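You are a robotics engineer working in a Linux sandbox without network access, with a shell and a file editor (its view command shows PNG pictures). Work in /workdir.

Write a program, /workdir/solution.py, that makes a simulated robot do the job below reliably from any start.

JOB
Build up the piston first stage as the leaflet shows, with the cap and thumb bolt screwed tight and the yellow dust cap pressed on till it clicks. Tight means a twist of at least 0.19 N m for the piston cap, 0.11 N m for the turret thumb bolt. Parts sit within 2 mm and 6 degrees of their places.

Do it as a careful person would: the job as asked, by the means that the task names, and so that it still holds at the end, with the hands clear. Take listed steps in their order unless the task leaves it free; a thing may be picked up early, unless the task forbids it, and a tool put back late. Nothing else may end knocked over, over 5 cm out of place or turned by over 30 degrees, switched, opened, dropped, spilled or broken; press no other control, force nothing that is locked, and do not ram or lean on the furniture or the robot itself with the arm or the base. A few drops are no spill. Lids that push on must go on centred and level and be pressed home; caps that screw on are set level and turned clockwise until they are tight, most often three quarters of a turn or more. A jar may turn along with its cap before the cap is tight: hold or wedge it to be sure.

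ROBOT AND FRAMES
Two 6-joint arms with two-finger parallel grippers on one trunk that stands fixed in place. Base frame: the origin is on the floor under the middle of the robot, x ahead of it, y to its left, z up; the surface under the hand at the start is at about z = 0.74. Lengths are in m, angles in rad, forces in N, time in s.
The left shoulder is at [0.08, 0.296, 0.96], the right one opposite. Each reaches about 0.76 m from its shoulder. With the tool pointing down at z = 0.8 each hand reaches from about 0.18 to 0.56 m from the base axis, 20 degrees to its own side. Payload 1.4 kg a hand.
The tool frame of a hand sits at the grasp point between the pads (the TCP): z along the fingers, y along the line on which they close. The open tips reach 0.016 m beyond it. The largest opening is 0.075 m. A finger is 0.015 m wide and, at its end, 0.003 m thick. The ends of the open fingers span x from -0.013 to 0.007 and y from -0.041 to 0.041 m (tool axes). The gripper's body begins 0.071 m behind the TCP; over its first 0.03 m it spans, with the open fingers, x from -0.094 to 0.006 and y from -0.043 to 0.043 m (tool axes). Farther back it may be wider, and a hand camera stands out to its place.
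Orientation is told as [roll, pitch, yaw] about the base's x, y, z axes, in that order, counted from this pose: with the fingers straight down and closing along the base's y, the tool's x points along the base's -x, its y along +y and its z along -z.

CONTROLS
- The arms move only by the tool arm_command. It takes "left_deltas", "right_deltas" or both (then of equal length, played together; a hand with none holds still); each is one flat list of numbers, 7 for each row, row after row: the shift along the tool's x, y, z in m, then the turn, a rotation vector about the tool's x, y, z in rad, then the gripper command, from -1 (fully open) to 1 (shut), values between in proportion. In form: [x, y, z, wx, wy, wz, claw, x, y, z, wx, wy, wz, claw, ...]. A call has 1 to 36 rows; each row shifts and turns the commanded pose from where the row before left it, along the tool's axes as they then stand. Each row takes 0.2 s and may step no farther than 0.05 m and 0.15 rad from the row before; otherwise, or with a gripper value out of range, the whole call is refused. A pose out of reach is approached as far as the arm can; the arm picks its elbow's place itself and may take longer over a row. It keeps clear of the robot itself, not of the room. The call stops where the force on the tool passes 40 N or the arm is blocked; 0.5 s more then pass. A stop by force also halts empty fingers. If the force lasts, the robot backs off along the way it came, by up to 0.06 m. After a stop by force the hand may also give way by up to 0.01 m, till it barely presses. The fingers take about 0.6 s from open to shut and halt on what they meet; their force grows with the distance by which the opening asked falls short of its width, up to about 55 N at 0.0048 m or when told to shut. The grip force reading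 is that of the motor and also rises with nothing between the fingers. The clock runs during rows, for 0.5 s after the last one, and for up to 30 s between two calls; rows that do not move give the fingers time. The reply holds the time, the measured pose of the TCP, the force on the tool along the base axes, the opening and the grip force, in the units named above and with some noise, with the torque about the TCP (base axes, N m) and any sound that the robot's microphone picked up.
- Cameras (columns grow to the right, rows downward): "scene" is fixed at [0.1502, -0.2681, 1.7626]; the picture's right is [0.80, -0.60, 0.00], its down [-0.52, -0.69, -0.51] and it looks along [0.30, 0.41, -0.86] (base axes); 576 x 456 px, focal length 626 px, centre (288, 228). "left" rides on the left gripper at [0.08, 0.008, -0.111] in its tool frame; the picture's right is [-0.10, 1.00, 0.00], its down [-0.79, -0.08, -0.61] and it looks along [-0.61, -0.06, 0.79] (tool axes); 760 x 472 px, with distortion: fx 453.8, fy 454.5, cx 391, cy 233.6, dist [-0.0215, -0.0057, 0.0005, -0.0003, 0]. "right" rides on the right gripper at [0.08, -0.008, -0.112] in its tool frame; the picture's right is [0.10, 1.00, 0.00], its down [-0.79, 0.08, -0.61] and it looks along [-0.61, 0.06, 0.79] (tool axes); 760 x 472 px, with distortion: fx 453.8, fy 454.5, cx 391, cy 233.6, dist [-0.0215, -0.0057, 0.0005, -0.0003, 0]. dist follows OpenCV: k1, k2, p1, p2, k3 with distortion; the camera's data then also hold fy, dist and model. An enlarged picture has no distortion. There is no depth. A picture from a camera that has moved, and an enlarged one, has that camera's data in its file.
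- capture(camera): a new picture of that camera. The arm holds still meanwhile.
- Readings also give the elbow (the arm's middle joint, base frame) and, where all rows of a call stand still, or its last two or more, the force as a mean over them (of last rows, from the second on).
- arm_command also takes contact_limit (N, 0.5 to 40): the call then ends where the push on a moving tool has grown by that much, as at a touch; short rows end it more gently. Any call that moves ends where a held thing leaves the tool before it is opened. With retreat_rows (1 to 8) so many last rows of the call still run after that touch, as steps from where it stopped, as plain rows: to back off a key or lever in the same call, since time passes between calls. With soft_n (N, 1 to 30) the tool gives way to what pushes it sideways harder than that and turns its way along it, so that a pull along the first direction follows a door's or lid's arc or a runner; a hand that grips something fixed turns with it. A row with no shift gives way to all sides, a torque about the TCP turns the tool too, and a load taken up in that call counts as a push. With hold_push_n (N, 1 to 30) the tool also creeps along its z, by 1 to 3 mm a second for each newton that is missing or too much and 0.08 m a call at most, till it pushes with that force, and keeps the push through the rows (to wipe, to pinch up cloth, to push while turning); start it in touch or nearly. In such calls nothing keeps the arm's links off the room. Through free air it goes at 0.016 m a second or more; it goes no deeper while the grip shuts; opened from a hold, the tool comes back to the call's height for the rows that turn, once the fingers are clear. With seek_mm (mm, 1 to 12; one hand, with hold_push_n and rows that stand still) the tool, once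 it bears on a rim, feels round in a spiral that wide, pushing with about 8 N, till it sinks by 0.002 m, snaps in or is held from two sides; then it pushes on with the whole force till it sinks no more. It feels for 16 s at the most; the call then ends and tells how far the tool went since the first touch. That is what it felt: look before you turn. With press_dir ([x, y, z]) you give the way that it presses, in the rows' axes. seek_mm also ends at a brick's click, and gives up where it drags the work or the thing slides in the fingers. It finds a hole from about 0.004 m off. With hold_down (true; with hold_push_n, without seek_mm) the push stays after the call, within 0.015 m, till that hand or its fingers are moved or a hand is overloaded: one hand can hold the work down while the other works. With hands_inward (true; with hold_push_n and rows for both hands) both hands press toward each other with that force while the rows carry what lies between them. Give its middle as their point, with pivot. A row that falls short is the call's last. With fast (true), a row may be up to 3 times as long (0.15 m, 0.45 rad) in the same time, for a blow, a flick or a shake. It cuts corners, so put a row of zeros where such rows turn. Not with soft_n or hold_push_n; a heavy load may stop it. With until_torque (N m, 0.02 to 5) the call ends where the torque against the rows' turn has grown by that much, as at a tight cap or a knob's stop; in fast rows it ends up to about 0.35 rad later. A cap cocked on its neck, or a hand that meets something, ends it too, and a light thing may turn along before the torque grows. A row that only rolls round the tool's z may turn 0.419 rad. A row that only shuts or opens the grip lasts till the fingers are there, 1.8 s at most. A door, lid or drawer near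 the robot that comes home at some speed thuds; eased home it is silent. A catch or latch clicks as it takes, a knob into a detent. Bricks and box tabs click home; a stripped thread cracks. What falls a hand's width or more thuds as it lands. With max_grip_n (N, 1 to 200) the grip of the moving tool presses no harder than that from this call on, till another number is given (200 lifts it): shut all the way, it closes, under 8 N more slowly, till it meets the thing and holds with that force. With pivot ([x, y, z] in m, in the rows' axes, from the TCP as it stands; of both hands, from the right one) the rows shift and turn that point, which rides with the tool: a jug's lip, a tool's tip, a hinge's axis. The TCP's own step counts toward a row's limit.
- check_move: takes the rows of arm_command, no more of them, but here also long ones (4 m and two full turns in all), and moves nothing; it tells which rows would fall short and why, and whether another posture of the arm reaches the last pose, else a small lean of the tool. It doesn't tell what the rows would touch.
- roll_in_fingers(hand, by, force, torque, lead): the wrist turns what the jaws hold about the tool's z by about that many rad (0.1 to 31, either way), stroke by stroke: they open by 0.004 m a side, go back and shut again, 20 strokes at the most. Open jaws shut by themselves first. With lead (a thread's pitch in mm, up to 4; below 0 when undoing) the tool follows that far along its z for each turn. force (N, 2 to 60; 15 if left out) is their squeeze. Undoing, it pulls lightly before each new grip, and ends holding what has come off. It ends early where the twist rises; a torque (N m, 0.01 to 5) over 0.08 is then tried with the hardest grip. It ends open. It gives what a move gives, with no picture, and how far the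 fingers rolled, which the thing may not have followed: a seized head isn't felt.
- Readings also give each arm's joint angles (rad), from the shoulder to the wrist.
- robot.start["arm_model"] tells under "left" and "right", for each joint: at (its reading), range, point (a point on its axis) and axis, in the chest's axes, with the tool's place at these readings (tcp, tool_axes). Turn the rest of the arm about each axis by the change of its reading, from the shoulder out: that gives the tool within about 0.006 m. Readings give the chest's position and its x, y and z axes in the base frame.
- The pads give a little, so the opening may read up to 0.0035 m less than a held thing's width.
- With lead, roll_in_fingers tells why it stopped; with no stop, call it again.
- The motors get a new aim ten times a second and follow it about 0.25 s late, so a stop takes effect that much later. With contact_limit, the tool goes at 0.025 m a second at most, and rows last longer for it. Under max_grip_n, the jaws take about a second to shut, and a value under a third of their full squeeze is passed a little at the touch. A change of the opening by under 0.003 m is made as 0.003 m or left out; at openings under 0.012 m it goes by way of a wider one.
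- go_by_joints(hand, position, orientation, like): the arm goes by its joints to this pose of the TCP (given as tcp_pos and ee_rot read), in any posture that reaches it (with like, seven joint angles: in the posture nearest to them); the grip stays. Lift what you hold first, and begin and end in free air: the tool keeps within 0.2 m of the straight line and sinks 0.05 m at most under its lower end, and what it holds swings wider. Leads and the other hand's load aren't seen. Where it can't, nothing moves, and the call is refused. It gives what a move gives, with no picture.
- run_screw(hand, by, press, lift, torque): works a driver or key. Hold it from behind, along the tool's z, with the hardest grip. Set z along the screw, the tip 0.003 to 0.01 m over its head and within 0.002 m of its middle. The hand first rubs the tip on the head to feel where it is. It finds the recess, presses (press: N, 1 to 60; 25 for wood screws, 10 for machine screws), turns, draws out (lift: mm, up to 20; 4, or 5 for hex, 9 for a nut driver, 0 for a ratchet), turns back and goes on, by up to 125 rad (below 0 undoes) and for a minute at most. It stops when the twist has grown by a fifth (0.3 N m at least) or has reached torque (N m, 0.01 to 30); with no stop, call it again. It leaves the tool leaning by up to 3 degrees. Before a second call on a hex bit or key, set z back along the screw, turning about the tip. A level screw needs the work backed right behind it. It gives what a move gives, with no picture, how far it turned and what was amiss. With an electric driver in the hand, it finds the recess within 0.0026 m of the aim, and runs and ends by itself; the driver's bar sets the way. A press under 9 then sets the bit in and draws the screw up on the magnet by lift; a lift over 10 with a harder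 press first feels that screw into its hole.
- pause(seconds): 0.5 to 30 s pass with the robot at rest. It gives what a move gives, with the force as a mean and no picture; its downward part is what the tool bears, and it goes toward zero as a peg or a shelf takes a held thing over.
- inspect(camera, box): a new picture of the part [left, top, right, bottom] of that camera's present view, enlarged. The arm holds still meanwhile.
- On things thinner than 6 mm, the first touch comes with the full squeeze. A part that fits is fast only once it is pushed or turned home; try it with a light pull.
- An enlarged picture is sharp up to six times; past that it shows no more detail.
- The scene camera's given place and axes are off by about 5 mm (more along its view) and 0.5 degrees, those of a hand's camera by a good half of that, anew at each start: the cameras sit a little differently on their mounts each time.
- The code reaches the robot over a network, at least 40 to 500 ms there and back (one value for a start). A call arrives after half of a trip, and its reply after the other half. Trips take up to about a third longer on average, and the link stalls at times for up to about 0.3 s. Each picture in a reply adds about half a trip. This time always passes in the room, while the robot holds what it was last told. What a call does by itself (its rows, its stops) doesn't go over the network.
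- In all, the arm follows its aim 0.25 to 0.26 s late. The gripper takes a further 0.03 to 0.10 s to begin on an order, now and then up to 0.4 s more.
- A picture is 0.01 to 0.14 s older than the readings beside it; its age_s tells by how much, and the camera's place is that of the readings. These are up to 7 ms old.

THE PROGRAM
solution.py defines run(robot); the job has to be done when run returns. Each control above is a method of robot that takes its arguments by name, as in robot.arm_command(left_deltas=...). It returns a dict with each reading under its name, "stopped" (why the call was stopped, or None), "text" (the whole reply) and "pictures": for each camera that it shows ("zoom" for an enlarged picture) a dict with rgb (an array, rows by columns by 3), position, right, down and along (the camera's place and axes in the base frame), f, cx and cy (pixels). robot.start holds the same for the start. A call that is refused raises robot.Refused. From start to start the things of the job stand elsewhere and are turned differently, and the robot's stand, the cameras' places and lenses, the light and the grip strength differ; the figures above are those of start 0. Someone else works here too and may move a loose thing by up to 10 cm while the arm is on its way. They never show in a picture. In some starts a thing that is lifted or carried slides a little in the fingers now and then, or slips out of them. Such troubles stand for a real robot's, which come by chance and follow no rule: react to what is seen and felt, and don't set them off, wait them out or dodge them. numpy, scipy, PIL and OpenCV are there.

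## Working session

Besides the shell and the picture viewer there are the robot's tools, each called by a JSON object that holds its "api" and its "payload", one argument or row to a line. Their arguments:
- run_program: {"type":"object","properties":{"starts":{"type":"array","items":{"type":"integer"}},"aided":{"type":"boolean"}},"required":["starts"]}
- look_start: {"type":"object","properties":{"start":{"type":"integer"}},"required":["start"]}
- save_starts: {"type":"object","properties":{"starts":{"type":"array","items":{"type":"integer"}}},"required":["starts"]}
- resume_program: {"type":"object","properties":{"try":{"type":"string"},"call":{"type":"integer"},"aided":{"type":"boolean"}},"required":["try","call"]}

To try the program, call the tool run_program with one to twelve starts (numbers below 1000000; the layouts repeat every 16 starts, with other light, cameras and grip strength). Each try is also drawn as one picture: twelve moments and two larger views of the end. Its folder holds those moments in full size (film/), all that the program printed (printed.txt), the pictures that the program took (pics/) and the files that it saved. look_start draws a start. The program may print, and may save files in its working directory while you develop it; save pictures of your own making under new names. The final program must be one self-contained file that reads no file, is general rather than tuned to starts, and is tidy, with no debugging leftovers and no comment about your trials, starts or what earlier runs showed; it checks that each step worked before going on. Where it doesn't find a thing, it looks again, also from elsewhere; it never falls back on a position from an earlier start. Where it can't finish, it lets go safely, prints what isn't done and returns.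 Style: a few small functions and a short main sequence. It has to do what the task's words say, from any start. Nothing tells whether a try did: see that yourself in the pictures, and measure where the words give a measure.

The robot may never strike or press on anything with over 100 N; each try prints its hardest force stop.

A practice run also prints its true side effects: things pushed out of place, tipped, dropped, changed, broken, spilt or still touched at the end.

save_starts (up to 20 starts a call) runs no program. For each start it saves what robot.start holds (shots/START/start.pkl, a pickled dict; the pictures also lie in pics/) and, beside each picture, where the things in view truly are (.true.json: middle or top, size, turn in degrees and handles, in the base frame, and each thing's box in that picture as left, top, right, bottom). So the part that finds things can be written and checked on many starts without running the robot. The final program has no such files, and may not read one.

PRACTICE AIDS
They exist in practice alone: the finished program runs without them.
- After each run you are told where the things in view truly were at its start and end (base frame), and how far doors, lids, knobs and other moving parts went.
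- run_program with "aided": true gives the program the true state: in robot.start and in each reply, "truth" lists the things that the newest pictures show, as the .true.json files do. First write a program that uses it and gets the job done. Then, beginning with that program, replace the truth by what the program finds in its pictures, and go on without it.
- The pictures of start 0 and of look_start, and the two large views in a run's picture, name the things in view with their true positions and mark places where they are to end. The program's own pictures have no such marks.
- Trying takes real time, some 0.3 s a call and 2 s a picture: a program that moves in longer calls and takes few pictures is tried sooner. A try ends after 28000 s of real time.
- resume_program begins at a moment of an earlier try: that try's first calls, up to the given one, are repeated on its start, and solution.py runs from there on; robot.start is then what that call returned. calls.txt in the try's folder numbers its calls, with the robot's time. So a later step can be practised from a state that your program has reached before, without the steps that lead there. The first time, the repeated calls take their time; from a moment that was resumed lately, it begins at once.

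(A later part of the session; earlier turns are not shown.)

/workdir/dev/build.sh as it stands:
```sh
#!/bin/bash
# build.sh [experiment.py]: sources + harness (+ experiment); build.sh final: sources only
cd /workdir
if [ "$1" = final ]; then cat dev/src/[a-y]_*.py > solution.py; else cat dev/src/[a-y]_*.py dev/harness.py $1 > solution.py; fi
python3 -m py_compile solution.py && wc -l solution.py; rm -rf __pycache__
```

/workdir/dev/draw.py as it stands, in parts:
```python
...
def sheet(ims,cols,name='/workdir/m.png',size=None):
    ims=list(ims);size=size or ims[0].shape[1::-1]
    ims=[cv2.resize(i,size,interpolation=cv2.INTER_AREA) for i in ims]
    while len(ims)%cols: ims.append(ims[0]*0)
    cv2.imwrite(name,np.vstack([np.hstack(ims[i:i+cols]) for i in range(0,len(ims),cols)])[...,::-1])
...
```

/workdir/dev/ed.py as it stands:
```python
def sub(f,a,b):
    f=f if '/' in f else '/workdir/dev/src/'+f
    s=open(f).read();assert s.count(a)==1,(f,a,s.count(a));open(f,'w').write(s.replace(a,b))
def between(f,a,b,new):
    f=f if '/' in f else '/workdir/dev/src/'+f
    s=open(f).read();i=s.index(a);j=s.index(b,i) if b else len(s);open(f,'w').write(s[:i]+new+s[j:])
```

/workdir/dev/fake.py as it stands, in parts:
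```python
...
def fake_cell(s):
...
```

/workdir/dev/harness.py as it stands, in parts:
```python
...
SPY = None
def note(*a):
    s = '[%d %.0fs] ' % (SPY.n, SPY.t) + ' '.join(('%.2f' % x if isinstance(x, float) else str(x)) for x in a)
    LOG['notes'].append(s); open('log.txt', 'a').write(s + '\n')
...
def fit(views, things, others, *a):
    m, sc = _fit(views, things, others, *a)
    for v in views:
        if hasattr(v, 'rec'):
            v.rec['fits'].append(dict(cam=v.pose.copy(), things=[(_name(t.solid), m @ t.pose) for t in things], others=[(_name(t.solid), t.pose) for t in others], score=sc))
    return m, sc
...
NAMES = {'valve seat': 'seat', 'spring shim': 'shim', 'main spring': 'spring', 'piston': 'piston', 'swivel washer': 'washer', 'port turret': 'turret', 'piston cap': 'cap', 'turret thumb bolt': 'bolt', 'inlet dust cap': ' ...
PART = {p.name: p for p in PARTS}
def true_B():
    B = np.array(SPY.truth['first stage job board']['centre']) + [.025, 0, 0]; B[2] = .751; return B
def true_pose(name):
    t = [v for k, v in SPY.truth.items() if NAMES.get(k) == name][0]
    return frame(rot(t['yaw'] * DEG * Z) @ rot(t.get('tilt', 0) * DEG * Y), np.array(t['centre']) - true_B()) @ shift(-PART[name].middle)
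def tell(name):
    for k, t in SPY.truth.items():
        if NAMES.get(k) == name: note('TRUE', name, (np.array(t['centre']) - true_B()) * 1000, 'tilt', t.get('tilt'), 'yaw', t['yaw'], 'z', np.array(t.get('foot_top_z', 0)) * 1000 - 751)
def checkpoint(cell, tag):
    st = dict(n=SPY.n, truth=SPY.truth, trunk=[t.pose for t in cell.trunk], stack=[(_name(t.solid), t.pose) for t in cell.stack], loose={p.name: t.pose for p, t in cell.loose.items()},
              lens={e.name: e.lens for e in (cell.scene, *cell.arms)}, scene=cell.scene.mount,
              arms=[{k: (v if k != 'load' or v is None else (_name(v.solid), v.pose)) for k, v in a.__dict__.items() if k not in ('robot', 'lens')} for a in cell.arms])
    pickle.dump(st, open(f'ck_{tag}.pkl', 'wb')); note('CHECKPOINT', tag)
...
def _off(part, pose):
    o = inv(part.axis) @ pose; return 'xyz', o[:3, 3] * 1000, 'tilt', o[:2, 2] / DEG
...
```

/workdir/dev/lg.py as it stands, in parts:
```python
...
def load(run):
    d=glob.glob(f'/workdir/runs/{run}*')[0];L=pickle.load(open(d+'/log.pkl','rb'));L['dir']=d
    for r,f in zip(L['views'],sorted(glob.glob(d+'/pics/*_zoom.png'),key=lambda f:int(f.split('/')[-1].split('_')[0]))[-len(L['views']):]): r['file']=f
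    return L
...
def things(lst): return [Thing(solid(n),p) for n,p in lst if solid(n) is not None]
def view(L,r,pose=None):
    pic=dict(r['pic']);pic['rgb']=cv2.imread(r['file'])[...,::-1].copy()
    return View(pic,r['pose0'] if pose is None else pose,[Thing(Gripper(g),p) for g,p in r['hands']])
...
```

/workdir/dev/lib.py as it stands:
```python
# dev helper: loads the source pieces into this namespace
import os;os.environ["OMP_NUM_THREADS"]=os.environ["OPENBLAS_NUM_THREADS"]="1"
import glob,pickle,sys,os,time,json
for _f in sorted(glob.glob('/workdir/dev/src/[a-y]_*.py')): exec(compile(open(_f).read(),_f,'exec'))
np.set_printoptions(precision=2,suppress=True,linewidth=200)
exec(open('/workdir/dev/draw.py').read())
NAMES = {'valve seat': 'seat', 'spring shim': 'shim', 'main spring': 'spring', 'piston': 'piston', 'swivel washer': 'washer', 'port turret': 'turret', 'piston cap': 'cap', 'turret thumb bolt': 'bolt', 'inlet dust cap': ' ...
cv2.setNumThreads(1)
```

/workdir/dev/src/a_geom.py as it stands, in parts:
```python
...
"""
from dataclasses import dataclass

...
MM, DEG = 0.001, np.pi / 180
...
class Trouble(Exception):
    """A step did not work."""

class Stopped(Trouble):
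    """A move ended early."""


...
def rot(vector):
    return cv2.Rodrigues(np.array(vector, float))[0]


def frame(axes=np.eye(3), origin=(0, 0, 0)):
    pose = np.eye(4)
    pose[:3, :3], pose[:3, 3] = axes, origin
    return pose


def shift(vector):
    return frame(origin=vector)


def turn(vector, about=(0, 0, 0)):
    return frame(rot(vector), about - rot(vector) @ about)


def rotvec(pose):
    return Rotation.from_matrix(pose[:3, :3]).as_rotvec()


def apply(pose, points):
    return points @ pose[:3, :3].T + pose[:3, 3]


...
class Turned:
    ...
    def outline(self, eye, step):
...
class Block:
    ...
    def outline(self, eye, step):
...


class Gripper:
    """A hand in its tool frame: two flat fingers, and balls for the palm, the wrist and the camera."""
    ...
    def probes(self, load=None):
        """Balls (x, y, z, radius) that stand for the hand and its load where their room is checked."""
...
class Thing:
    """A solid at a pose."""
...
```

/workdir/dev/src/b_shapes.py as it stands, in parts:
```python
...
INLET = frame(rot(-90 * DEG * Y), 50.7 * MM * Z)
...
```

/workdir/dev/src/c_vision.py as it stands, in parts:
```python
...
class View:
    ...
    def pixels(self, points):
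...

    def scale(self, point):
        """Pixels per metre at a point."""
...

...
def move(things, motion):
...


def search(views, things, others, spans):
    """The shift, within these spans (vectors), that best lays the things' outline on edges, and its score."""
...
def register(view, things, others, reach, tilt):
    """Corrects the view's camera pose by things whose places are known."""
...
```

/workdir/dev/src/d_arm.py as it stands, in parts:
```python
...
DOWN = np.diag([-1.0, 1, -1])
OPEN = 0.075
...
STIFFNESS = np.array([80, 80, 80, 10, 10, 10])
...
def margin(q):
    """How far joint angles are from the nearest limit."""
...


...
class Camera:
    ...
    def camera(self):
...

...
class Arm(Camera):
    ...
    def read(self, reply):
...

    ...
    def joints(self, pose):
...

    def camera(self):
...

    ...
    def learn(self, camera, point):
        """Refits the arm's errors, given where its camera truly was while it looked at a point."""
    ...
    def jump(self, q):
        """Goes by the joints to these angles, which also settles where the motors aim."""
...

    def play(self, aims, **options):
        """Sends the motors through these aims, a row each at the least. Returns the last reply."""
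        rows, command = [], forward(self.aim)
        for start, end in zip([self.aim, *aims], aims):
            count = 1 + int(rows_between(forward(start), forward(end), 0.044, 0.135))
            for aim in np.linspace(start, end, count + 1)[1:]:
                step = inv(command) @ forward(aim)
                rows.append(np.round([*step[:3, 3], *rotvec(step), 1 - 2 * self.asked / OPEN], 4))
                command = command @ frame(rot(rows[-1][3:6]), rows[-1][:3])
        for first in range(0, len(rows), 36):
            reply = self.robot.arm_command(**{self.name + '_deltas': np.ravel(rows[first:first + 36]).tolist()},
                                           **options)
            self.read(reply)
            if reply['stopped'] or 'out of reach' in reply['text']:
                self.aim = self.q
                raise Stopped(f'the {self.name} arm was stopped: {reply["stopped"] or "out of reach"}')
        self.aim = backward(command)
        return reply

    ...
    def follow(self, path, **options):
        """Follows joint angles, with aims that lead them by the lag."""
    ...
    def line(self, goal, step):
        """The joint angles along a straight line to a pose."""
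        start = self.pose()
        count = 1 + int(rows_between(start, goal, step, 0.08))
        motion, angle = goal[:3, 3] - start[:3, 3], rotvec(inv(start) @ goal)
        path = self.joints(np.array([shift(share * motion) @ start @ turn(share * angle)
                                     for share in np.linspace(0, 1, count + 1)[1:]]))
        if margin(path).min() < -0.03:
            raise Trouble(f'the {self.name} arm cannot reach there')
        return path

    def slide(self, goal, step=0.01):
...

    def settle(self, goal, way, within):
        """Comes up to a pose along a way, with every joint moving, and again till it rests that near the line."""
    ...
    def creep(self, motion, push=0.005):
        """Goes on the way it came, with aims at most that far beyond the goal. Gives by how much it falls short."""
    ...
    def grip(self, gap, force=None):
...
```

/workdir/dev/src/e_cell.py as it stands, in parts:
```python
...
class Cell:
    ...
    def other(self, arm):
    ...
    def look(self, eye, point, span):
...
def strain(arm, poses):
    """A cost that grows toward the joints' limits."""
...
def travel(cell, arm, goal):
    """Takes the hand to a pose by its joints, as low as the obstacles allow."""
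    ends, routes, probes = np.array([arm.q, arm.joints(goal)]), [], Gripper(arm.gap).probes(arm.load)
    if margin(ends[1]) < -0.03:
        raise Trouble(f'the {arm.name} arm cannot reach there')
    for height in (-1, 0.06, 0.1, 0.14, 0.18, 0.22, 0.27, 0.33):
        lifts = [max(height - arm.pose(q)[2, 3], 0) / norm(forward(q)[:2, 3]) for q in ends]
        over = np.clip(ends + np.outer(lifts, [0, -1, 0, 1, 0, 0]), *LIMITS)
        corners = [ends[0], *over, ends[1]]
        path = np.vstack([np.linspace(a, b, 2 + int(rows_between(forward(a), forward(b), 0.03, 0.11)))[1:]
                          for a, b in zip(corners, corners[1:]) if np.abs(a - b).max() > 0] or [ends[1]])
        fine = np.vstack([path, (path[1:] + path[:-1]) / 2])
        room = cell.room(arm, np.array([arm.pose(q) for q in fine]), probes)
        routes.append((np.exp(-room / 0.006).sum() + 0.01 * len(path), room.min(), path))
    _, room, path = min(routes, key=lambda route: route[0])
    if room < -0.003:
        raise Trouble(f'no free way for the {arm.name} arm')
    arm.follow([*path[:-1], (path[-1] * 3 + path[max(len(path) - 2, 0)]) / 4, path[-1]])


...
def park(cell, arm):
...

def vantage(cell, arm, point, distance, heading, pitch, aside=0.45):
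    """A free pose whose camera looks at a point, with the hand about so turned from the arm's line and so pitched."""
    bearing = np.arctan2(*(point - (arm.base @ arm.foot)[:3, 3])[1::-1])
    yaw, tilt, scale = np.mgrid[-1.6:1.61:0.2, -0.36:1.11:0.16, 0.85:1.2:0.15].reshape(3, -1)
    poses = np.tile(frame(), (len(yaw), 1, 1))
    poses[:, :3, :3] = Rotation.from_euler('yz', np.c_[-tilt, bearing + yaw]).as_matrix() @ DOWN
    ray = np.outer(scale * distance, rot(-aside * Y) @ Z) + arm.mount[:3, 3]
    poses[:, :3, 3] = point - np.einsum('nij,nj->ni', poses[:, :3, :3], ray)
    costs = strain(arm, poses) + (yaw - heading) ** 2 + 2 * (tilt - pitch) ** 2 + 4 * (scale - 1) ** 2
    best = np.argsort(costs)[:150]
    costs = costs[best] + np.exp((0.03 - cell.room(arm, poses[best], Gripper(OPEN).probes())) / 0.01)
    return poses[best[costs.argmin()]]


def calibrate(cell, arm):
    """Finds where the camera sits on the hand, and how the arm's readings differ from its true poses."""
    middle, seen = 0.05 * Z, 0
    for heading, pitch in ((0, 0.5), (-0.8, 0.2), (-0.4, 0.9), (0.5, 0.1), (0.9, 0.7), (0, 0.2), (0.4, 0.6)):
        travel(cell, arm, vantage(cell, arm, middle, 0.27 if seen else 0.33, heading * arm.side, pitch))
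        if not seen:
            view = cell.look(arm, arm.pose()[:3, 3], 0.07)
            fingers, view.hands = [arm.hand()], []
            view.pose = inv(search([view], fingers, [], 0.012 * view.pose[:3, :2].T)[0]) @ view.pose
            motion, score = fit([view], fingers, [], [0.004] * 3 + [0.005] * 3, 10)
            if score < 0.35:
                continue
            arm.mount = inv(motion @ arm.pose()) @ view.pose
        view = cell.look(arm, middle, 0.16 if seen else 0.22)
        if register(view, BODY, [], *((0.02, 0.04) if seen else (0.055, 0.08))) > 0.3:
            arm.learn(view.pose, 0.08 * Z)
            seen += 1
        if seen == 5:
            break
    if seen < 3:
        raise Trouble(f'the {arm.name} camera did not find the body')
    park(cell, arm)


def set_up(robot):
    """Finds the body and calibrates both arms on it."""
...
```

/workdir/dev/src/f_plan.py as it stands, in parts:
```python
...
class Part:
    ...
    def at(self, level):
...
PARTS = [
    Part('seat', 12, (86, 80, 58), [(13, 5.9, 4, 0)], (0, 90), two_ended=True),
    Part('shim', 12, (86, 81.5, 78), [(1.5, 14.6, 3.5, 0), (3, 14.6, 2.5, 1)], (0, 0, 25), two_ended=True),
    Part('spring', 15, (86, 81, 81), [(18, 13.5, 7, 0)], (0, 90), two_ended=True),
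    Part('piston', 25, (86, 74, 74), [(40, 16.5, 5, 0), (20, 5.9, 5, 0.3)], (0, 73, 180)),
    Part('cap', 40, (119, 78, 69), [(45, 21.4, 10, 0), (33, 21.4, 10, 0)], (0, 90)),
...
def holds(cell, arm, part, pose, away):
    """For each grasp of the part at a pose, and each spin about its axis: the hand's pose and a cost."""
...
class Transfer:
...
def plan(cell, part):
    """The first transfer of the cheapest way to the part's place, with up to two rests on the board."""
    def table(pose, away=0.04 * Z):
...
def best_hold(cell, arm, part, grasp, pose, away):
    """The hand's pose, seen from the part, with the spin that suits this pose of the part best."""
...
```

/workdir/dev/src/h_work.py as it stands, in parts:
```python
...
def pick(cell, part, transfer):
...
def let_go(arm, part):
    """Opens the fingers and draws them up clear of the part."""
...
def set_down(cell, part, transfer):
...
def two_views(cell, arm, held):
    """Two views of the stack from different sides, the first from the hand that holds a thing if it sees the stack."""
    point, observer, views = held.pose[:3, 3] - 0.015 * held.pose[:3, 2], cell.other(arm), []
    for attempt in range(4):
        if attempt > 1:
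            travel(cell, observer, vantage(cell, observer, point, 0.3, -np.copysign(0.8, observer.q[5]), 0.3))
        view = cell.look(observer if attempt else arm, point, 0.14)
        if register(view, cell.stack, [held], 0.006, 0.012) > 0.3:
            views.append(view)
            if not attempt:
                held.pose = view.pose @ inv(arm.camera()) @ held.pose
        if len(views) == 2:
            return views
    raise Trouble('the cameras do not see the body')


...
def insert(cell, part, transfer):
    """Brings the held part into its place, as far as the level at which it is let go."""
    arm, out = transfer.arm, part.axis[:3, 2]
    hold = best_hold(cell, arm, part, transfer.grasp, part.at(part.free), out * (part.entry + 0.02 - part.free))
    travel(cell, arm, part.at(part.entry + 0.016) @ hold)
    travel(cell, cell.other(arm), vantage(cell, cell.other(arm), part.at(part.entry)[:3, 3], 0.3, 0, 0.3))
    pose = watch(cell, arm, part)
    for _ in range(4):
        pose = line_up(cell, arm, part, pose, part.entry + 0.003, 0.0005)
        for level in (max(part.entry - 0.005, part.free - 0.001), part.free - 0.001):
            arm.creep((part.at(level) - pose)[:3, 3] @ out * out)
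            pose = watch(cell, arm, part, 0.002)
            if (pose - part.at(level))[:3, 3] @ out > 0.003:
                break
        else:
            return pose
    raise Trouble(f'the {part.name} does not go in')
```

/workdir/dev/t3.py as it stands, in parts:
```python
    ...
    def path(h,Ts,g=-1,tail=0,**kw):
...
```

```bash
cd /workdir; cat dev/draw.py; python3 - <<'E'
import sys;sys.path.insert(0,'/workdir/dev')
from lg import *
ims=[]
for run,n in (('016_start18',45),('012_start7',7),('016_start22',95),('016_start17',42)):
    L=load(run); r=[r for r in L['views'] if r['n']==n][0]
    f=[f for f in r['fits'] if f['things'][0][0]=='body'][-1]
    v=view(L,r,f['cam']); m=f['things'][0][1]
    im=(255*(v.rgb/255.)**.6).astype(np.uint8)
    c=v.pixels(apply(m,np.array([-.03,0,.052])));s=v.scale(np.array([0,0,.05]))*.04
    k=450/s;M=np.array([[k,0,450-k*c[0]],[0,k,330-k*c[1]]])
    im=cv2.warpAffine(im,M,(900,660),flags=cv2.INTER_CUBIC)
    rows=v.outline(things(f['things']),[],grain=True,spacing=3)
    for p in v.pixels(rows[:,:3]): cv2.circle(im,tuple(int(x) for x in M@[*p,1]),1,(0,255,0),-1)
    ims.append(im)
sheet(ims,2,size=(900,660))
E
```

```text
def draw(view, groups, others=(), scale=1, gamma=0.75):
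    im = cv2.resize((255*(view.rgb/255.)**gamma).astype(np.uint8), None, fx=scale, fy=scale, interpolation=cv2.INTER_CUBIC)
    allt=[t for g in groups for t in g]
    for g in groups:
        rows = view.outline(g, [t for t in allt if t not in g]+list(others))
        if len(rows)<2: continue
        uv, n = view.normals(rows[:,:3], rows[:,3:6]); _, ok = view.nearest_edges(uv, n, 1.2)
        for (u, v), o in zip((uv + .5) * scale - .5, ok):
            cv2.circle(im, (int(u * 16), int(v * 16)), 14, (0, 255, 0) if o > .25 else (255, 0, 255), -1, cv2.LINE_AA, 4)
    return im
def upright(view, im): return np.ascontiguousarray(im[::-1, ::-1]) if view.pose[2,1]>0 else im
def crop(v,g,others=(),W=420,H=380,text=''):
    rows=v.outline(g,others)
    uv=v.pixels(rows[:,:3]) if len(rows)>2 else v.pixels(g[0].pose[:3,3]+np.eye(3)*.02)
    c=(uv.min(0)+uv.max(0))/2;k=min(W/(np.ptp(uv[:,0])+30),H/(np.ptp(uv[:,1])+30),3)
    im=upright(v,cv2.getRectSubPix(draw(v,[g],others,k),(W,H),tuple(map(float,c*k))))
    return label(im,text)
def label(im,text):
    for c,t in(((0,0,0),3),((255,255,0),1)): cv2.putText(im,text,(4,16),0,.5,c,t,cv2.LINE_AA)
    return im
def sheet(ims,cols,name='/workdir/m.png',size=None):
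    ims=list(ims);size=size or ims[0].shape[1::-1]
    ims=[cv2.resize(i,size,interpolation=cv2.INTER_AREA) for i in ims]
    while len(ims)%cols: ims.append(ims[0]*0)
    cv2.imwrite(name,np.vstack([np.hstack(ims[i:i+cols]) for i in range(0,len(ims),cols)])[...,::-1])
def rectify(v,origin,u,w,ru,rw,k=8,gamma=.7):
    """picture on the plane origin + a*u + b*w, a in ru, b in rw (mm), with a 5 mm grid"""
    a=np.arange(ru[0],ru[1],1/k);b=np.arange(rw[1],rw[0],-1/k)
    P=np.array(origin)+MM*(a[None,:,None]*np.array(u)+b[:,None,None]*np.array(w))
    im=cv2.remap((255*(v.rgb/255.)**gamma).astype(np.uint8),v.pixels(P).astype(np.float32),None,cv2.INTER_CUBIC)
    for x in range(ru[0]//5*5,ru[1],5):
        for y in range(rw[0]//5*5,rw[1],5):
            p=(int(round((x-ru[0])*k)),int(round((rw[1]-y)*k)));cv2.drawMarker(im,p,(255,0,0),0,7 if x%10==0 and y%10==0 else 3)
            if y==rw[0]//5*5+5 and x%10==0: cv2.putText(im,str(x),(p[0]-10,p[1]+18),0,.45,(255,0,0))
            if x==ru[0]//5*5+5 and y%10==0: cv2.putText(im,str(y),(p[0]-34,p[1]+4),0,.45,(255,0,0))
    return im
```

View /workdir/m.png

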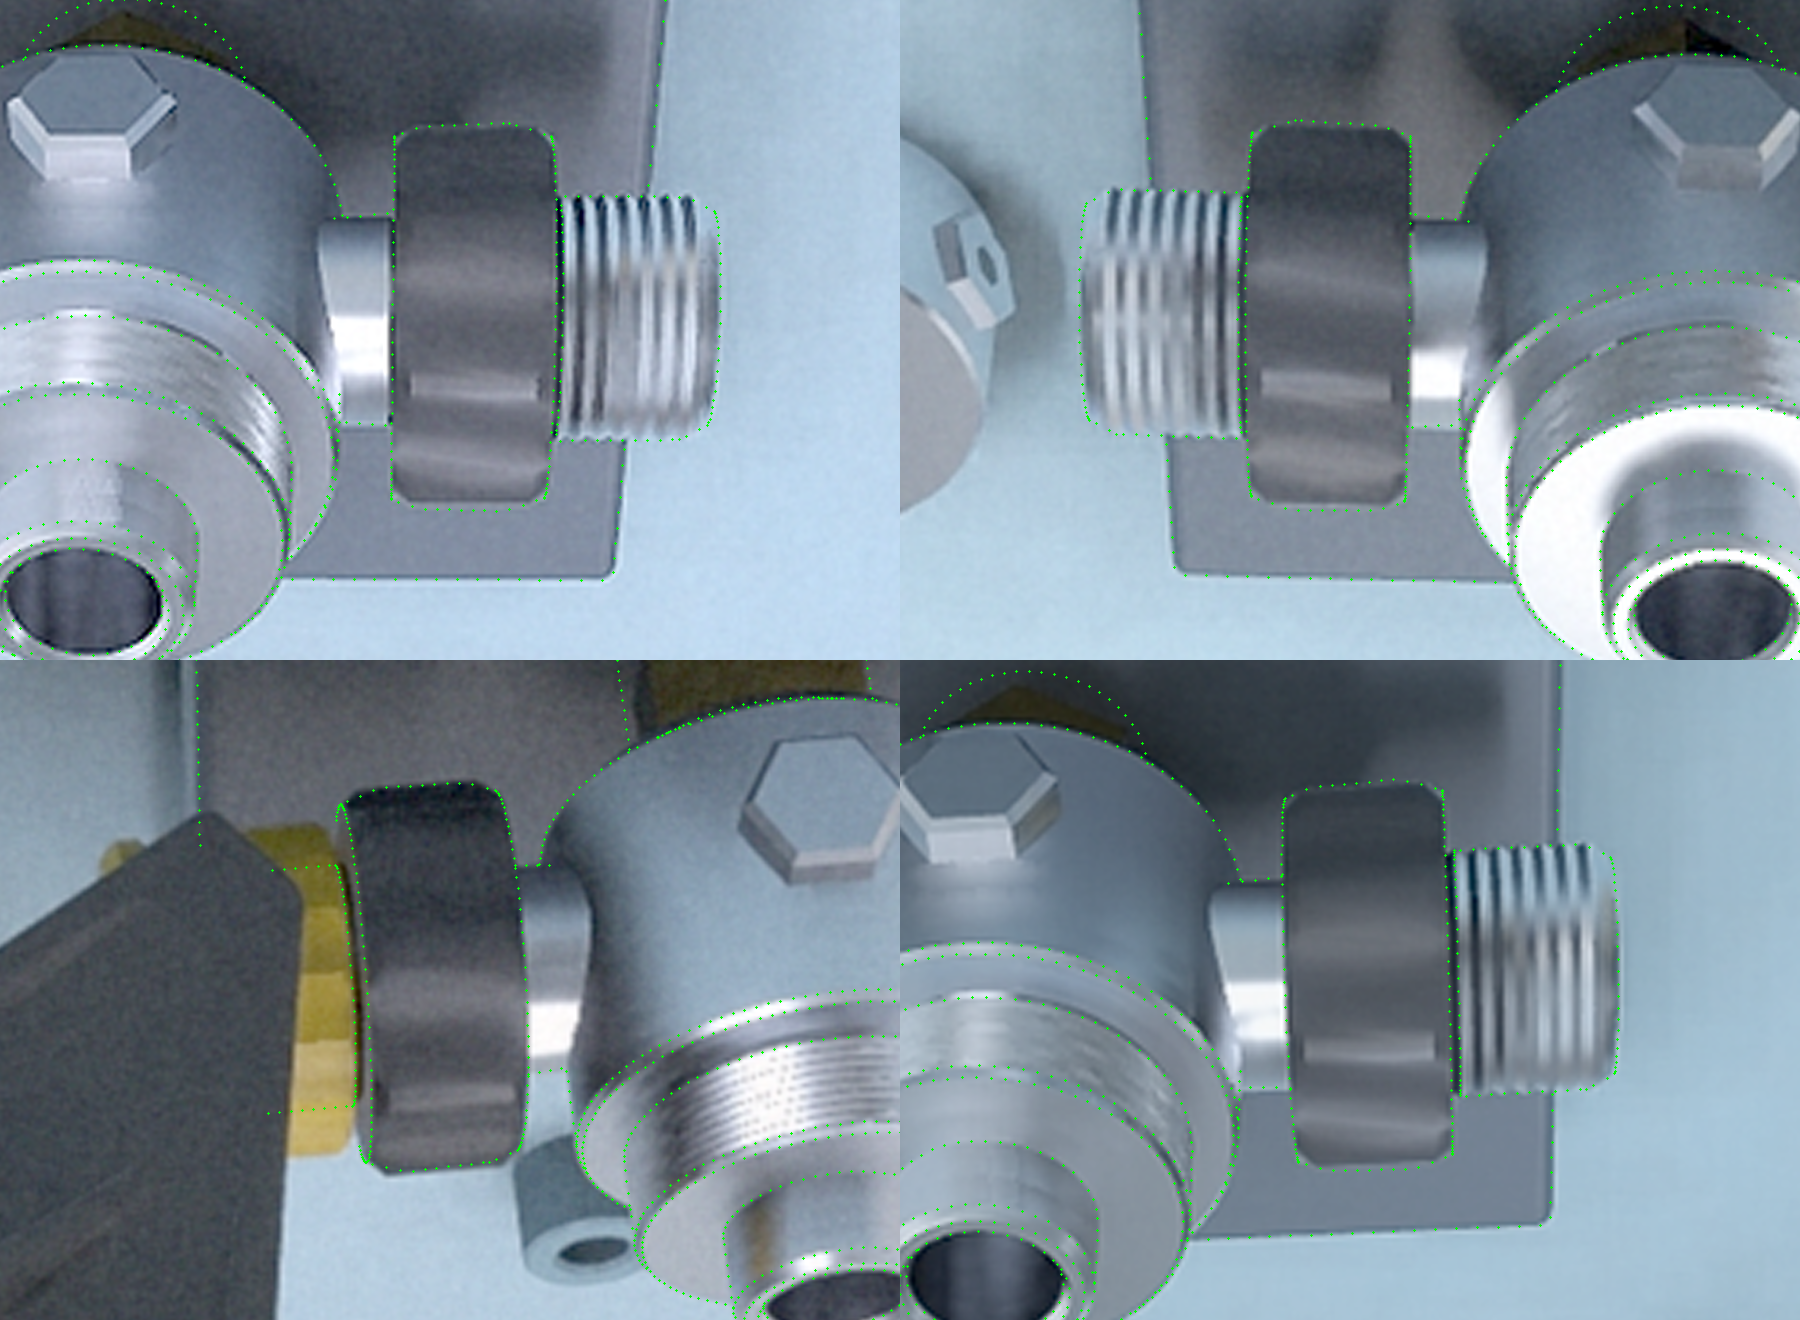

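```bash
cd /workdir
cat dev/fake.py; cat dev/t6.py | head -40
```

```text
def truth_of(s):
    T={}
    for c in ('left','right','scene'):
        d=json.load(open(f'/workdir/shots/{s}/pics/000_{c}.true.json'))
        T.update({t['name']:t for t in (d if isinstance(d,list) else d['things'])})
    T.update({k:v for k,v in EXTRA.get(s,{}).items() if k not in T})
    return T
EXTRA={}
def truth_pose(part,t,B):
    yaw,tilt=t['yaw']*DEG,t.get('tilt',0)*DEG
    return frame(rot(yaw*Z)@rot(tilt*Y),np.array(t['centre'])-B)@shift(-part.middle)
class FakeRobot:
    def __init__(s,n): s.start=pickle.load(open(f'/workdir/shots/{n}/start.pkl','rb'))
BODIES=[(.53,.07)]
def fake_cell(s):
    cell=Cell(FakeRobot(s));T=truth_of(s)
    B=np.array(T['first stage job board']['centre'])+[.025,0,0] if 'first stage job board' in T else np.array(T['first stage body']['centre']);B[2]=.751
    cell.set_origin(B)
    for a in cell.arms: a.q=a.aim=parking(a)
    P={p.name:p for p in PARTS}
    for n,t in T.items():
        if NAMES.get(n) in P: cell.loose[P[NAMES[n]]]=Thing(P[NAMES[n]].solid,truth_pose(P[NAMES[n]],t,B))
    return cell,B
from lg import *
for run in ['015_start%d'%s for s in (1,2,3,6,7)]+['012_start7','010_start0','010_start4','010_start10','010_start14','010_start3']:
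    L=load(run);last=None;t=0;out=[]
    if 'piston cap' in L['truth0']: x=L['truth0']['piston cap'];out.append('0:%s %d'%(np.round(np.array(x['centre'])*1000).astype(int),x['yaw']));last=x['centre']
    for c in L['calls']:
        t=c['reply'].get('time_s',t)
        for x in c['reply'].get('truth') or []:
            if x['name']=='piston cap' and x['centre']!=last and len(out)<14: last=x['centre'];out.append('%d:%s %d'%(t,np.round(np.array(last)*1000).astype(int),x['yaw']))
    print(run,*out)
L=load('015_start6');print(L['calls'][-1]['reply']['text'][:900]);print(np.reshape(L['calls'][-1]['kw']['right_deltas'],(-1,7))*1000)
```

```bash
cd /workdir; cat > dev/src/i_fasten.py <<'E'
# ---------------------------------------------------------------- screwing and pressing

def best_stroke(cell, part, arm, grasps=slice(None)):
    """The cost, the first hold and the angle of the best clockwise stroke on the part at its place."""
    poses, costs = (table[:, grasps] for table in holds(cell, arm, part, part.at(part.home), 0.04 * Z))
    options = []
    for count in range(1, 13):
        total = costs[(np.arange(24)[:, None] - np.arange(count)) % 24].max(1) + 6 / count
        best = np.unravel_index(total.argmin(), total.shape)
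        options.append((total.min(), inv(part.at(part.home)) @ poses[best], (count - 1) * 15 * DEG))
    return min(options, key=lambda option: option[0])


def arc(arm, start, angle, sink=0.0):
    """The joint angles that turn a hand clockwise about the body's axis."""
    return arm.joints(np.array([shift(-min(a / 0.3, 1) * sink * Z) @ turn(-a * Z) @ start
                                for a in np.linspace(0, angle, 2 + int(angle / 0.125))]))


def pinch_pose(cell, gap):
    """The arm and the pose in which its fingers span the dust cap's end and the back of the inlet's wheel."""
    poses = np.array([INLET @ turn(angle * Z) @ frame(np.c_[-side * Y, -X, side * Z], (0.025, side * 0.0015, 0.023 + gap / 2))
                      for angle in np.arange(-90, 91, 5) * DEG for side in (1, -1)])
    options = []
    for arm in cell.arms:
        room = cell.room(arm, poses, Gripper(gap).probes())
        costs = strain(arm, poses) + strain(arm, poses @ shift(-0.04 * Z)) + np.exp(-room / 0.001)
        options.append((costs.min(), arm, poses[costs.argmin()], room[costs.argmin()]))
    return min(options, key=lambda option: option[0])


E
cat > dev/t9.py <<'E'
from lib import *
exec(open('/workdir/dev/fake.py').read())
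for s in range(16):
    if s==9: continue
    cell,B=fake_cell(s); cell.loose={}
    cell.stack+=[Thing(p.solid,p.at(p.home)) for p in PARTS[:4]]
    r=[best_stroke(cell,PARTS[4],a) for a in cell.arms]
    cell.stack+=[Thing(p.solid,p.at(p.home)) for p in PARTS[4:7]]
    r+=[best_stroke(cell,PARTS[7],a) for a in cell.arms]
    cell.stack+=[Thing(p.solid,p.at(p.home)) for p in PARTS[7:]]
    c,arm,pose,room=pinch_pose(cell,.04)
    print(s,B[:2],' '.join('%.2f/%d/%d'%(x[0],x[2]/DEG,np.arccos(-x[1][2,2])/DEG) for x in r),'| pinch %.2f'%c,arm.name,pose[:3,2],pose[:3,0],'room %.1f'%(room*1000),arm.joints(pose))
E
cd dev; python3 t9.py
```

```text
0 [0.53 0.07] 0.90/119/45 1.15/105/67 1.34/119/59 1.46/105/67 | pinch 2179.86 right [ 1.  0. -0.] [-0.    0.94 -0.34] room -7.7 [ 0.91  1.12  1.88 -1.43 -0.91 -1.92]
1 [ 0.38 -0.08] 0.78/135/37 0.54/165/7 1.28/119/45 1.01/165/7 | pinch 20035914498884469188646283651024158720.00 left [ 1.  0. -0.] [-0.    0.94 -0.34] room -85.9 [-1.31  1.13  1.86 -1.42  1.31 -1.92]
2 [ 0.43 -0.03] 0.80/119/29 0.64/165/14 1.25/119/45 1.17/135/37 | pinch inf left [-1.  0.  0.] [-0. -0. -1.] room -60.2 [-0.62   nan   nan   nan -0.62  0.  ]
3 [0.53 0.02] 0.96/119/52 1.08/105/59 1.38/119/59 1.44/105/67 | pinch inf left [-1.  0.  0.] [-0. -0. -1.] room -60.2 [-0.47   nan   nan   nan -0.47  0.  ]
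4 [ 0.43 -0.03] 0.80/119/29 0.64/165/14 1.25/119/45 1.17/135/37 | pinch inf left [-1.  0.  0.] [-0. -0. -1.] room -60.2 [-0.62   nan   nan   nan -0.62  0.  ]
5 [0.43 0.07] 0.58/165/7 0.87/119/45 1.14/119/22 1.30/119/52 | pinch inf left [-1.  0.  0.] [-0. -0. -1.] room -60.2 [-0.48   nan   nan   nan -0.48  0.  ]
6 [ 0.48 -0.03] 0.95/105/45 0.81/119/29 1.36/105/52 1.26/119/45 | pinch 924553779.19 left [ 1.  0. -0.] [0.   1.   0.09] room -20.6 [-1.06  1.19  1.81 -1.43  1.06 -1.48]
7 [ 0.43 -0.08] 0.90/119/45 0.57/165/7 1.33/119/59 1.13/119/22 | pinch 4793539083993830788060608987136.00 left [ 1.  0. -0.] [0.   0.42 0.91] room -70.6 [-1.21  1.4   1.58 -1.42  1.21 -0.44]
8 [ 0.43 -0.08] 0.90/119/45 0.57/165/7 1.33/119/59 1.13/119/22 | pinch 4793539083993830788060608987136.00 left [ 1.  0. -0.] [0.   0.42 0.91] room -70.6 [-1.21  1.4   1.58 -1.42  1.21 -0.44]
10 [ 0.38 -0.08] 0.78/135/37 0.54/165/7 1.28/119/45 1.01/165/7 | pinch 20035914498884469188646283651024158720.00 left [ 1.  0. -0.] [-0.    0.94 -0.34] room -85.9 [-1.31  1.13  1.86 -1.42  1.31 -1.92]
11 [ 0.53 -0.03] 1.08/105/59 0.94/119/52 1.43/105/67 1.34/119/59 | pinch 2178.88 left [ 1.  0. -0.] [0.   1.   0.09] room -7.7 [-0.97  1.24  1.67 -1.34  0.97 -1.48]
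12 [ 0.38 -0.08] 0.78/135/37 0.54/165/7 1.28/119/45 1.01/165/7 | pinch 20035914498884469188646283651024158720.00 left [ 1.  0. -0.] [-0.    0.94 -0.34] room -85.9 [-1.31  1.13  1.86 -1.42  1.31 -1.92]
13 [0.43 0.02] 0.67/165/14 0.76/135/30 1.16/135/37 1.24/119/45 | pinch inf left [-1.  0.  0.] [-0. -0. -1.] room -60.2 [-0.55   nan   nan   nan -0.55  0.  ]
14 [ 0.38 -0.08] 0.78/135/37 0.54/165/7 1.28/119/45 1.01/165/7 | pinch 20035914498884469188646283651024158720.00 left [ 1.  0. -0.] [-0.    0.94 -0.34] room -85.9 [-1.31  1.13  1.86 -1.42  1.31 -1.92]
15 [ 0.48 -0.03] 0.95/105/45 0.81/119/29 1.36/105/52 1.26/119/45 | pinch 924553779.19 left [ 1.  0. -0.] [0.   1.   0.09] room -20.6 [-1.06  1.19  1.81 -1.43  1.06 -1.48]
```

```bash
cd /workdir/dev; python3 - <<'E'
from ed import *
sub('i_fasten.py','np.c_[-side * Y, -X, side * Z]','np.c_[-side * Y, side * Z, -X]')
E
python3 t9.py | sed 's/.*| //'
```

```text
pinch 1.06 right [-0.    0.91 -0.42] [-0.   -0.42 -0.91] room -0.0 [ 0.47  0.89  1.56 -0.08  0.94  0.7 ]
pinch 1.05 left [-0.   -0.91 -0.42] [-0.    0.42 -0.91] room -0.0 [-0.68  0.58  2.25 -0.61 -0.78 -0.48]
pinch 1.06 left [-0.   -0.91 -0.42] [-0.    0.42 -0.91] room -0.0 [-0.49  0.6   2.15 -0.4  -0.92 -0.67]
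pinch 1.08 right [-0.    0.91 -0.42] [-0.   -0.42 -0.91] room -0.0 [0.37 0.83 1.65 0.   1.01 0.83]
pinch 1.06 left [-0.   -0.91 -0.42] [-0.    0.42 -0.91] room -0.0 [-0.49  0.6   2.15 -0.4  -0.92 -0.67]
pinch 1.05 right [-0.    0.91 -0.42] [-0.   -0.42 -0.91] room -0.0 [ 0.58  0.65  2.07 -0.44  0.86  0.57]
pinch 1.07 left [-0.   -0.91 -0.42] [-0.    0.42 -0.91] room -0.0 [-0.44  0.71  1.91 -0.21 -0.96 -0.74]
pinch 1.05 left [-0.   -0.91 -0.42] [-0.    0.42 -0.91] room -0.0 [-0.6   0.66  2.04 -0.45 -0.84 -0.55]
pinch 1.05 left [-0.   -0.91 -0.42] [-0.    0.42 -0.91] room -0.0 [-0.6   0.66  2.04 -0.45 -0.84 -0.55]
pinch 1.05 left [-0.   -0.91 -0.42] [-0.    0.42 -0.91] room -0.0 [-0.68  0.58  2.25 -0.61 -0.78 -0.48]
pinch 1.07 left [-0.   -0.91 -0.42] [-0.    0.42 -0.91] room -0.0 [-0.39  0.84  1.64 -0.02 -0.99 -0.8 ]
pinch 1.05 left [-0.   -0.91 -0.42] [-0.    0.42 -0.91] room -0.0 [-0.68  0.58  2.25 -0.61 -0.78 -0.48]
pinch 1.06 right [-0.    0.91 -0.42] [-0.   -0.42 -0.91] room -0.0 [ 0.47  0.58  2.16 -0.38  0.94  0.69]
pinch 1.05 left [-0.   -0.91 -0.42] [-0.    0.42 -0.91] room -0.0 [-0.68  0.58  2.25 -0.61 -0.78 -0.48]
pinch 1.07 left [-0.   -0.91 -0.42] [-0.    0.42 -0.91] room -0.0 [-0.44  0.71  1.91 -0.21 -0.96 -0.74]
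```

```bash
cd /workdir/dev; python3 - <<'E'
from ed import *
sub('h_work.py','''    hold = best_hold(cell, arm, part, transfer.grasp, part.at(part.free), out * (part.entry + 0.02 - part.free))
''','''    hold = best_hold(cell, arm, part, transfer.grasp, part.at(part.free), out * (part.entry + 0.02 - part.free))
    if part.name in ('cap', 'bolt'):
        hold = best_stroke(cell, part, arm, [transfer.grasp])[1]
''')
sub('h_work.py','''    travel(cell, arm, part.at(part.entry + 0.016) @ hold)
''','''    park(cell, cell.other(arm))
    travel(cell, arm, part.at(part.entry + 0.016) @ hold)
''')
sub('d_arm.py','''            if reply['stopped'] or 'out of reach' in reply['text']:
                self.aim = self.q
                raise Stopped(f'the {self.name} arm was stopped: {reply["stopped"] or "out of reach"}')
''','''            if reply['stopped']:
                self.aim = self.q
                raise Stopped(f'the {self.name} arm was stopped: {reply["stopped"]}')
''')
E
cat > e6.py <<'E'
START = int(os.getcwd().split('start')[-1])
def sounds(r): return [l for l in r['text'].split('\n') if not l.startswith(('left', 'right', 'chest', 'time_s', 'truth', 'stops so'))]
def report(arm, tag):
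    r = SPY.last; note(tag, 'F', np.array(r[arm.name + '_wrist_force']), 'T', np.array(r[arm.name + '_wrist_torque']), 'gap', arm.gap * 1000, 'ff', r[arm.name + '_finger_force'], 'lag', np.round((arm.aim - arm.q) * 1000).astype(int), sounds(r))
def tyaw(name): return [t['yaw'] for n, t in SPY.truth.items() if NAMES.get(n) == name][0]
def seen(cell, arm, part, thing):
    view = cell.look(arm, apply(thing.pose, part.middle) - 0.01 * part.axis[:3, 2], 0.15)
    s0 = register(view, cell.stack, [thing], 0.008, 0.015)
    move([thing], search([view], [thing], cell.stack, [0.008 * part.axis[:3, 2], 0.002 * view.pose[:3, 0]])[0])
    m, sc = fit([view], [thing], cell.stack, [*(np.abs(part.axis[:3, :3]) @ [0.0003, 0.0003, 0.004]), .01, .01, .01], 5); move([thing], m)
    note('seen', *_off(part, thing.pose), 'sc', s0, sc, 'hand err', (view.pose @ inv(arm.mount) - arm.pose())[:3, 3] * 1000); tell(part.name)
    return view
def twist(arm):
    slope = (arm.joints(turn(-0.01 * Z) @ arm.pose()) - arm.q) / 0.01
    return float((STIFFNESS * (arm.aim - arm.q - arm.sag)) @ slope)
def stroke(arm, part, path, pieces=3):
    y, out = tyaw(part.name), []
    for piece in np.array_split(path[1:], pieces):
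        if not len(piece): continue
        p0, y0 = arm.pose(), tyaw(part.name); arm.follow(piece); r = SPY.last
        out.append('%.0f/%.0f tw %.2f Tz %.2f Fz %.1f %s|' % (-rotvec(arm.pose() @ inv(p0))[2] / DEG, (y0 - tyaw(part.name) + 90) % 360 - 90, twist(arm), r[arm.name + '_wrist_torque'][2], r[arm.name + '_wrist_force'][2], sounds(r) or ''))
    note('STROKE', part.name, 'ff', SPY.last[arm.name + '_finger_force'], *out)
    return (y - tyaw(part.name) + 90) % 360 - 90, any('crack' in o for o in out)
def try_screw(cell, part, tr, pose, forces):
    arm = tr.arm; park(cell, cell.other(arm)); cell.look(arm, pose[:3, 3], .15)
    angle = best_stroke(cell, part, arm, [tr.grasp])[2]; note('first stroke', angle / DEG)
    if angle > .1 and START % 3:
        arm.grip(0, forces[0] + 6); path = arc(arm, arm.pose(), angle, 0.002); stroke(arm, part, path[margin(path) > 0.02])
    let_go(arm, part); thing = Thing(part.solid, pose); seen(cell, arm, part, thing); checkpoint(cell, 'free_' + part.name)
    park(cell, arm)
    cost, hold, angle, arm = min(((*best_stroke(cell, part, a), a) for a in cell.arms), key=lambda o: o[0])
    note('stroke', arm.name, 'cost', cost, 'angle', angle / DEG, 'lean', np.arccos(-hold[2, 2]) / DEG)
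    arm.grip(part.gap); travel(cell, arm, part.at(part.free + 0.04) @ hold)
    view = seen(cell, arm, part, thing); arm.learn(view.pose, pose[:3, 3]); forces = list(forces)
    arm.slide(part.at(thing.pose[2, 3]) @ hold)
    for k in range(24):
        path = arc(arm, part.at(thing.pose[2, 3]) @ hold, angle, 0.002)
        arm.follow([path[0]]); arm.grip(0, forces[0]); report(arm, 'gripped %d' % forces[0])
        went, crack = stroke(arm, part, path)
        arm.grip(part.gap)
        arm.follow(arc(arm, part.at(thing.pose[2, 3]) @ hold, angle)[::-1][1:])
        seen(cell, arm, part, thing)
        if went < 0.5 * angle / DEG or crack:
            checkpoint(cell, '%s_%d' % (part.name, k)); forces.pop(0); tell('body')
            if not forces or crack: break
    arm.slide(shift(0.04 * Z) @ arm.pose())
    return thing.pose
def sighted(cell, arm, point):
    view = cell.look(arm, point, 0.15); s = register(view, cell.stack, [], 0.008, 0.015); fix = view.pose @ inv(arm.camera())
    note('sighted', s, (apply(fix, arm.pose()[:3, 3]) - arm.pose()[:3, 3]) * 1000, rotvec(fix) / DEG); return fix
def try_press(cell, part, pose):
    for a in cell.arms: park(cell, a)
    thing = Thing(part.solid, pose); cell.stack.append(thing); gap = 0.044
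    cost, arm, goal, room = pinch_pose(cell, gap); way = goal[:3, 2]; note('pinch', arm.name, cost, room * 1000, way)
    arm.grip(gap); travel(cell, arm, shift(-0.04 * way) @ goal); fix = sighted(cell, arm, INLET[:3, 3] - .02 * X)
    for _ in range(3):
        arm.settle(inv(fix) @ shift(-0.011 * way) @ goal, way, 0.0006); fix = sighted(cell, arm, INLET[:3, 3] - .02 * X)
        miss = (fix @ arm.pose() - goal)[:3, 3]; note('miss', miss * 1000, 'gap', arm.gap * 1000)
        if abs(miss[0]) < 0.0007: break
    checkpoint(cell, 'pinch')
    arm.creep(-(miss @ way) * way, 0.002); fix = sighted(cell, arm, INLET[:3, 3] - .02 * X); note('miss', (fix @ arm.pose() - goal)[:3, 3] * 1000); tell('dust')
    for F in (6, 10, 14, 18, 22, 27, 33, 40, 48, 200):
        arm.grip(0, F); report(arm, 'squeeze %d' % F); r = SPY.last; tell('dust')
        if any('click' in s for s in sounds(r)): break
    fix = sighted(cell, arm, INLET[:3, 3] - .02 * X)
    arm.grip(gap); arm.slide(shift(-0.04 * way) @ arm.pose()); cell.stack.pop(); seen(cell, arm, part, thing); tell('body')
    return thing.pose
def experiment(robot):
    todo = ['dust'] if START % 16 in (0, 1, 6) else [p.name for p in PARTS]
    cell = set_up(robot)
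    note('origin err', (inv(cell.arms[0].base)[:3, 3] - true_B()) * 1000)
    cell.look(cell.scene, (0, 0, 0), 1)
    for p in PARTS: cell.loose[p] = Thing(p.solid, true_pose(p.name))
    checkpoint(cell, 'setup')
    for name in todo:
        part = PART[name]
        for _ in range(8):
            tell(part.name); tr = None
            try:
                if part not in cell.loose:
                    for a in cell.arms: park(cell, a)
                    cell.look(cell.scene, (0, 0, 0), 1); cell.loose[part] = Thing(part.solid, true_pose(name))
                tr = plan(cell, part); park(cell, cell.other(tr.arm))
                pick(cell, part, tr)
                if tr.target is not None:
                    set_down(cell, part, tr); continue
                checkpoint(cell, 'held_' + part.name)
                pose = insert(cell, part, tr); break
            except Trouble as e:
                note('trouble', e)
                if tr is None or (tr.arm.load and tr.arm.gap > 0.005): raise
                tr.arm.grip(OPEN); tr.arm.load = None
        tell(part.name); checkpoint(cell, 'in_' + part.name)
        if name in ('cap', 'bolt'):
            forces = {0: (8, 11, 15), 1: (10, 14, 20, 28, 40, 200), 2: (6, 8, 11, 15, 20, 28), 3: (12, 16)}[START % 4]
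            pose = try_screw(cell, part, tr, pose, forces)
        else:
            let_go(tr.arm, part)
            thing = Thing(part.solid, pose); seen(cell, cell.other(tr.arm), part, thing); seen(cell, tr.arm, part, thing); pose = thing.pose
            checkpoint(cell, 'free_' + part.name)
        if name == 'dust': pose = try_press(cell, part, pose)
        cell.stack.append(Thing(part.solid, part.at((inv(part.axis) @ pose)[2, 3] if name in ('cap', 'bolt') else part.home)))
        if name == 'cap':
            for p in PARTS[5:8]:
                d = pose[2, 3] - part.home; p.entry += d; p.free += d; p.home += d
        checkpoint(cell, part.name)
    for a in cell.arms: park(cell, a)
    cell.look(cell.scene, (0, 0, .05), .2)
E
./build.sh dev/e6.py
```

```text
1258 solution.py
```

```bash
cd /workdir; python3 - <<'E'
import pickle,glob,collections,re
c=collections.Counter()
for f in sorted(glob.glob('runs/0*/log.pkl')):
    try: L=pickle.load(open(f,'rb'))
    except: continue
    if not isinstance(L,dict): continue
    for x in L['calls']:
        for l in x['reply'].get('text','').split('\n'):
            if not l.startswith(('left_','right_','chest','time_s','truth','stops so','left joints allow','right joints allow')) and x['name']!='inspect': c[re.sub(r'[-\d.]+','#',l)[:330]]+=1
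for k,v in c.most_common(): print(v,k)
E
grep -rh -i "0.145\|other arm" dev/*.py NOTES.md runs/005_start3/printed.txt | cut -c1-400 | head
```

```text
41 right hand out of reach, approached as far as the arm can: row # (row #: the arm would meet the robot's body; short by # m and # rad)
12 taken
2 left hand out of reach, approached as far as the arm can: row # (row #: the arm would meet the robot's body; short by # m and # rad)
2 heard: thud, thud
2 stopped in row # (right hand): the arm was blocked; the commanded pose is now the measured one
2 stopped in row # (left hand): the torque grew by the amount asked; the commanded pose is now the measured one
1 left hand out of reach, approached as far as the arm can: row # (row #: the arm would meet the other arm; short by # m and # rad)
1 right hand out of reach, approached as far as the arm can: row # (row #: the arm would meet the other arm; short by # m and # rad)
1 left hand out of reach, approached as far as the arm can: row # (row #: the arm can't take that pose from this posture; short by # m and # rad)
1 stopped in row # (right hand): the held thing left the tool; the commanded pose is now the measured one
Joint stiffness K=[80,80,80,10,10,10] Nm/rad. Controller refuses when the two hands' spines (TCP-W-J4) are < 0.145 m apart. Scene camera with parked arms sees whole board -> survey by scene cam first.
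```

```bash
cd /workdir/dev; python3 - <<'E'
from ed import *
sub('d_arm.py','''                raise Stopped(f'the {self.name} arm was stopped: {reply["stopped"]}')
''','''                raise Stopped(f'the {self.name} arm was stopped: {reply["stopped"]}')
            if 'out of reach' in reply['text']:
                self.jump(self.q)
                raise Stopped(f'the {self.name} arm fell short')
''')
sub('/workdir/dev/e6.py','''p0, y0 = arm.pose(), tyaw(part.name); arm.follow(piece); r = SPY.last
''','''p0, y0 = arm.pose(), tyaw(part.name)
        try: arm.follow(piece)
        except Stopped as e: note(e); break
        r = SPY.last
''')
sub('h_work.py','''        if attempt > 1:
            travel(cell, observer, vantage(cell, observer, point, 0.3, -np.copysign(0.8, observer.q[5]), 0.3))
''','''        if attempt > 1:
            look_from(cell, observer, point, 0.3, -np.copysign(0.8, observer.q[5]), 0.3)
''')
sub('h_work.py','''    travel(cell, cell.other(arm), vantage(cell, cell.other(arm), part.at(part.entry)[:3, 3], 0.3, 0, 0.3))
''','''    look_from(cell, cell.other(arm), part.at(part.entry)[:3, 3], 0.3, 0, 0.3)
''')
between('e_cell.py','def vantage(','def calibrate(','''def look_from(cell, arm, point, distance, heading, pitch):
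    """Takes a camera to where it looks at a point, with the hand about so turned from the arm's line and so pitched."""
    bearing = np.arctan2(*(point - (arm.base @ arm.foot)[:3, 3])[1::-1])
    yaw, tilt, scale = np.mgrid[-1.6:1.61:0.2, -0.36:1.11:0.16, 0.85:1.2:0.15].reshape(3, -1)
    poses = np.tile(frame(), (len(yaw), 1, 1))
    poses[:, :3, :3] = Rotation.from_euler('yz', np.c_[-tilt, bearing + yaw]).as_matrix() @ DOWN
    ray = np.outer(scale * distance, rot(-0.45 * Y) @ Z) + arm.mount[:3, 3]
    poses[:, :3, 3] = point - np.einsum('nij,nj->ni', poses[:, :3, :3], ray)
    costs = strain(arm, poses) + (yaw - heading) ** 2 + 2 * (tilt - pitch) ** 2 + 4 * (scale - 1) ** 2
    best = np.argsort(costs)[:200]
    costs = costs[best] + np.exp((0.03 - cell.room(arm, poses[best], Gripper(OPEN).probes())) / 0.01)
    for pose in poses[best[np.argsort(costs)[:30:3]]]:
        with suppress(NoWay):
            return travel(cell, arm, pose)
    raise NoWay(f'the {arm.name} camera cannot get to a view')


''')
sub('e_cell.py','''        travel(cell, arm, vantage(cell, arm, middle, 0.27 if seen else 0.33, heading * arm.side, pitch))
''','''        look_from(cell, arm, middle, 0.27 if seen else 0.33, heading * arm.side, pitch)
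''')
sub('e_cell.py','''raise Trouble(f'the {arm.name} arm cannot reach there')''','''raise NoWay(f'the {arm.name} arm cannot reach there')''')
sub('e_cell.py','''raise Trouble(f'no free way for the {arm.name} arm')''','''raise NoWay(f'no free way for the {arm.name} arm')''')
sub('d_arm.py','''raise Trouble(f'the {self.name} arm cannot reach there')''','''raise NoWay(f'the {self.name} arm cannot reach there')''')
sub('a_geom.py','''class Stopped(Trouble):''','''class NoWay(Trouble):
    """A move is not possible; nothing has moved."""


class Stopped(Trouble):''')
sub('a_geom.py','''from dataclasses import dataclass''','''from contextlib import suppress
from dataclasses import dataclass''')
E
./build.sh dev/e6.py; python3 -m pyflakes ../solution.py 2>/dev/null | head; grep -n vantage src/*.py
```

```text
1272 solution.py
```

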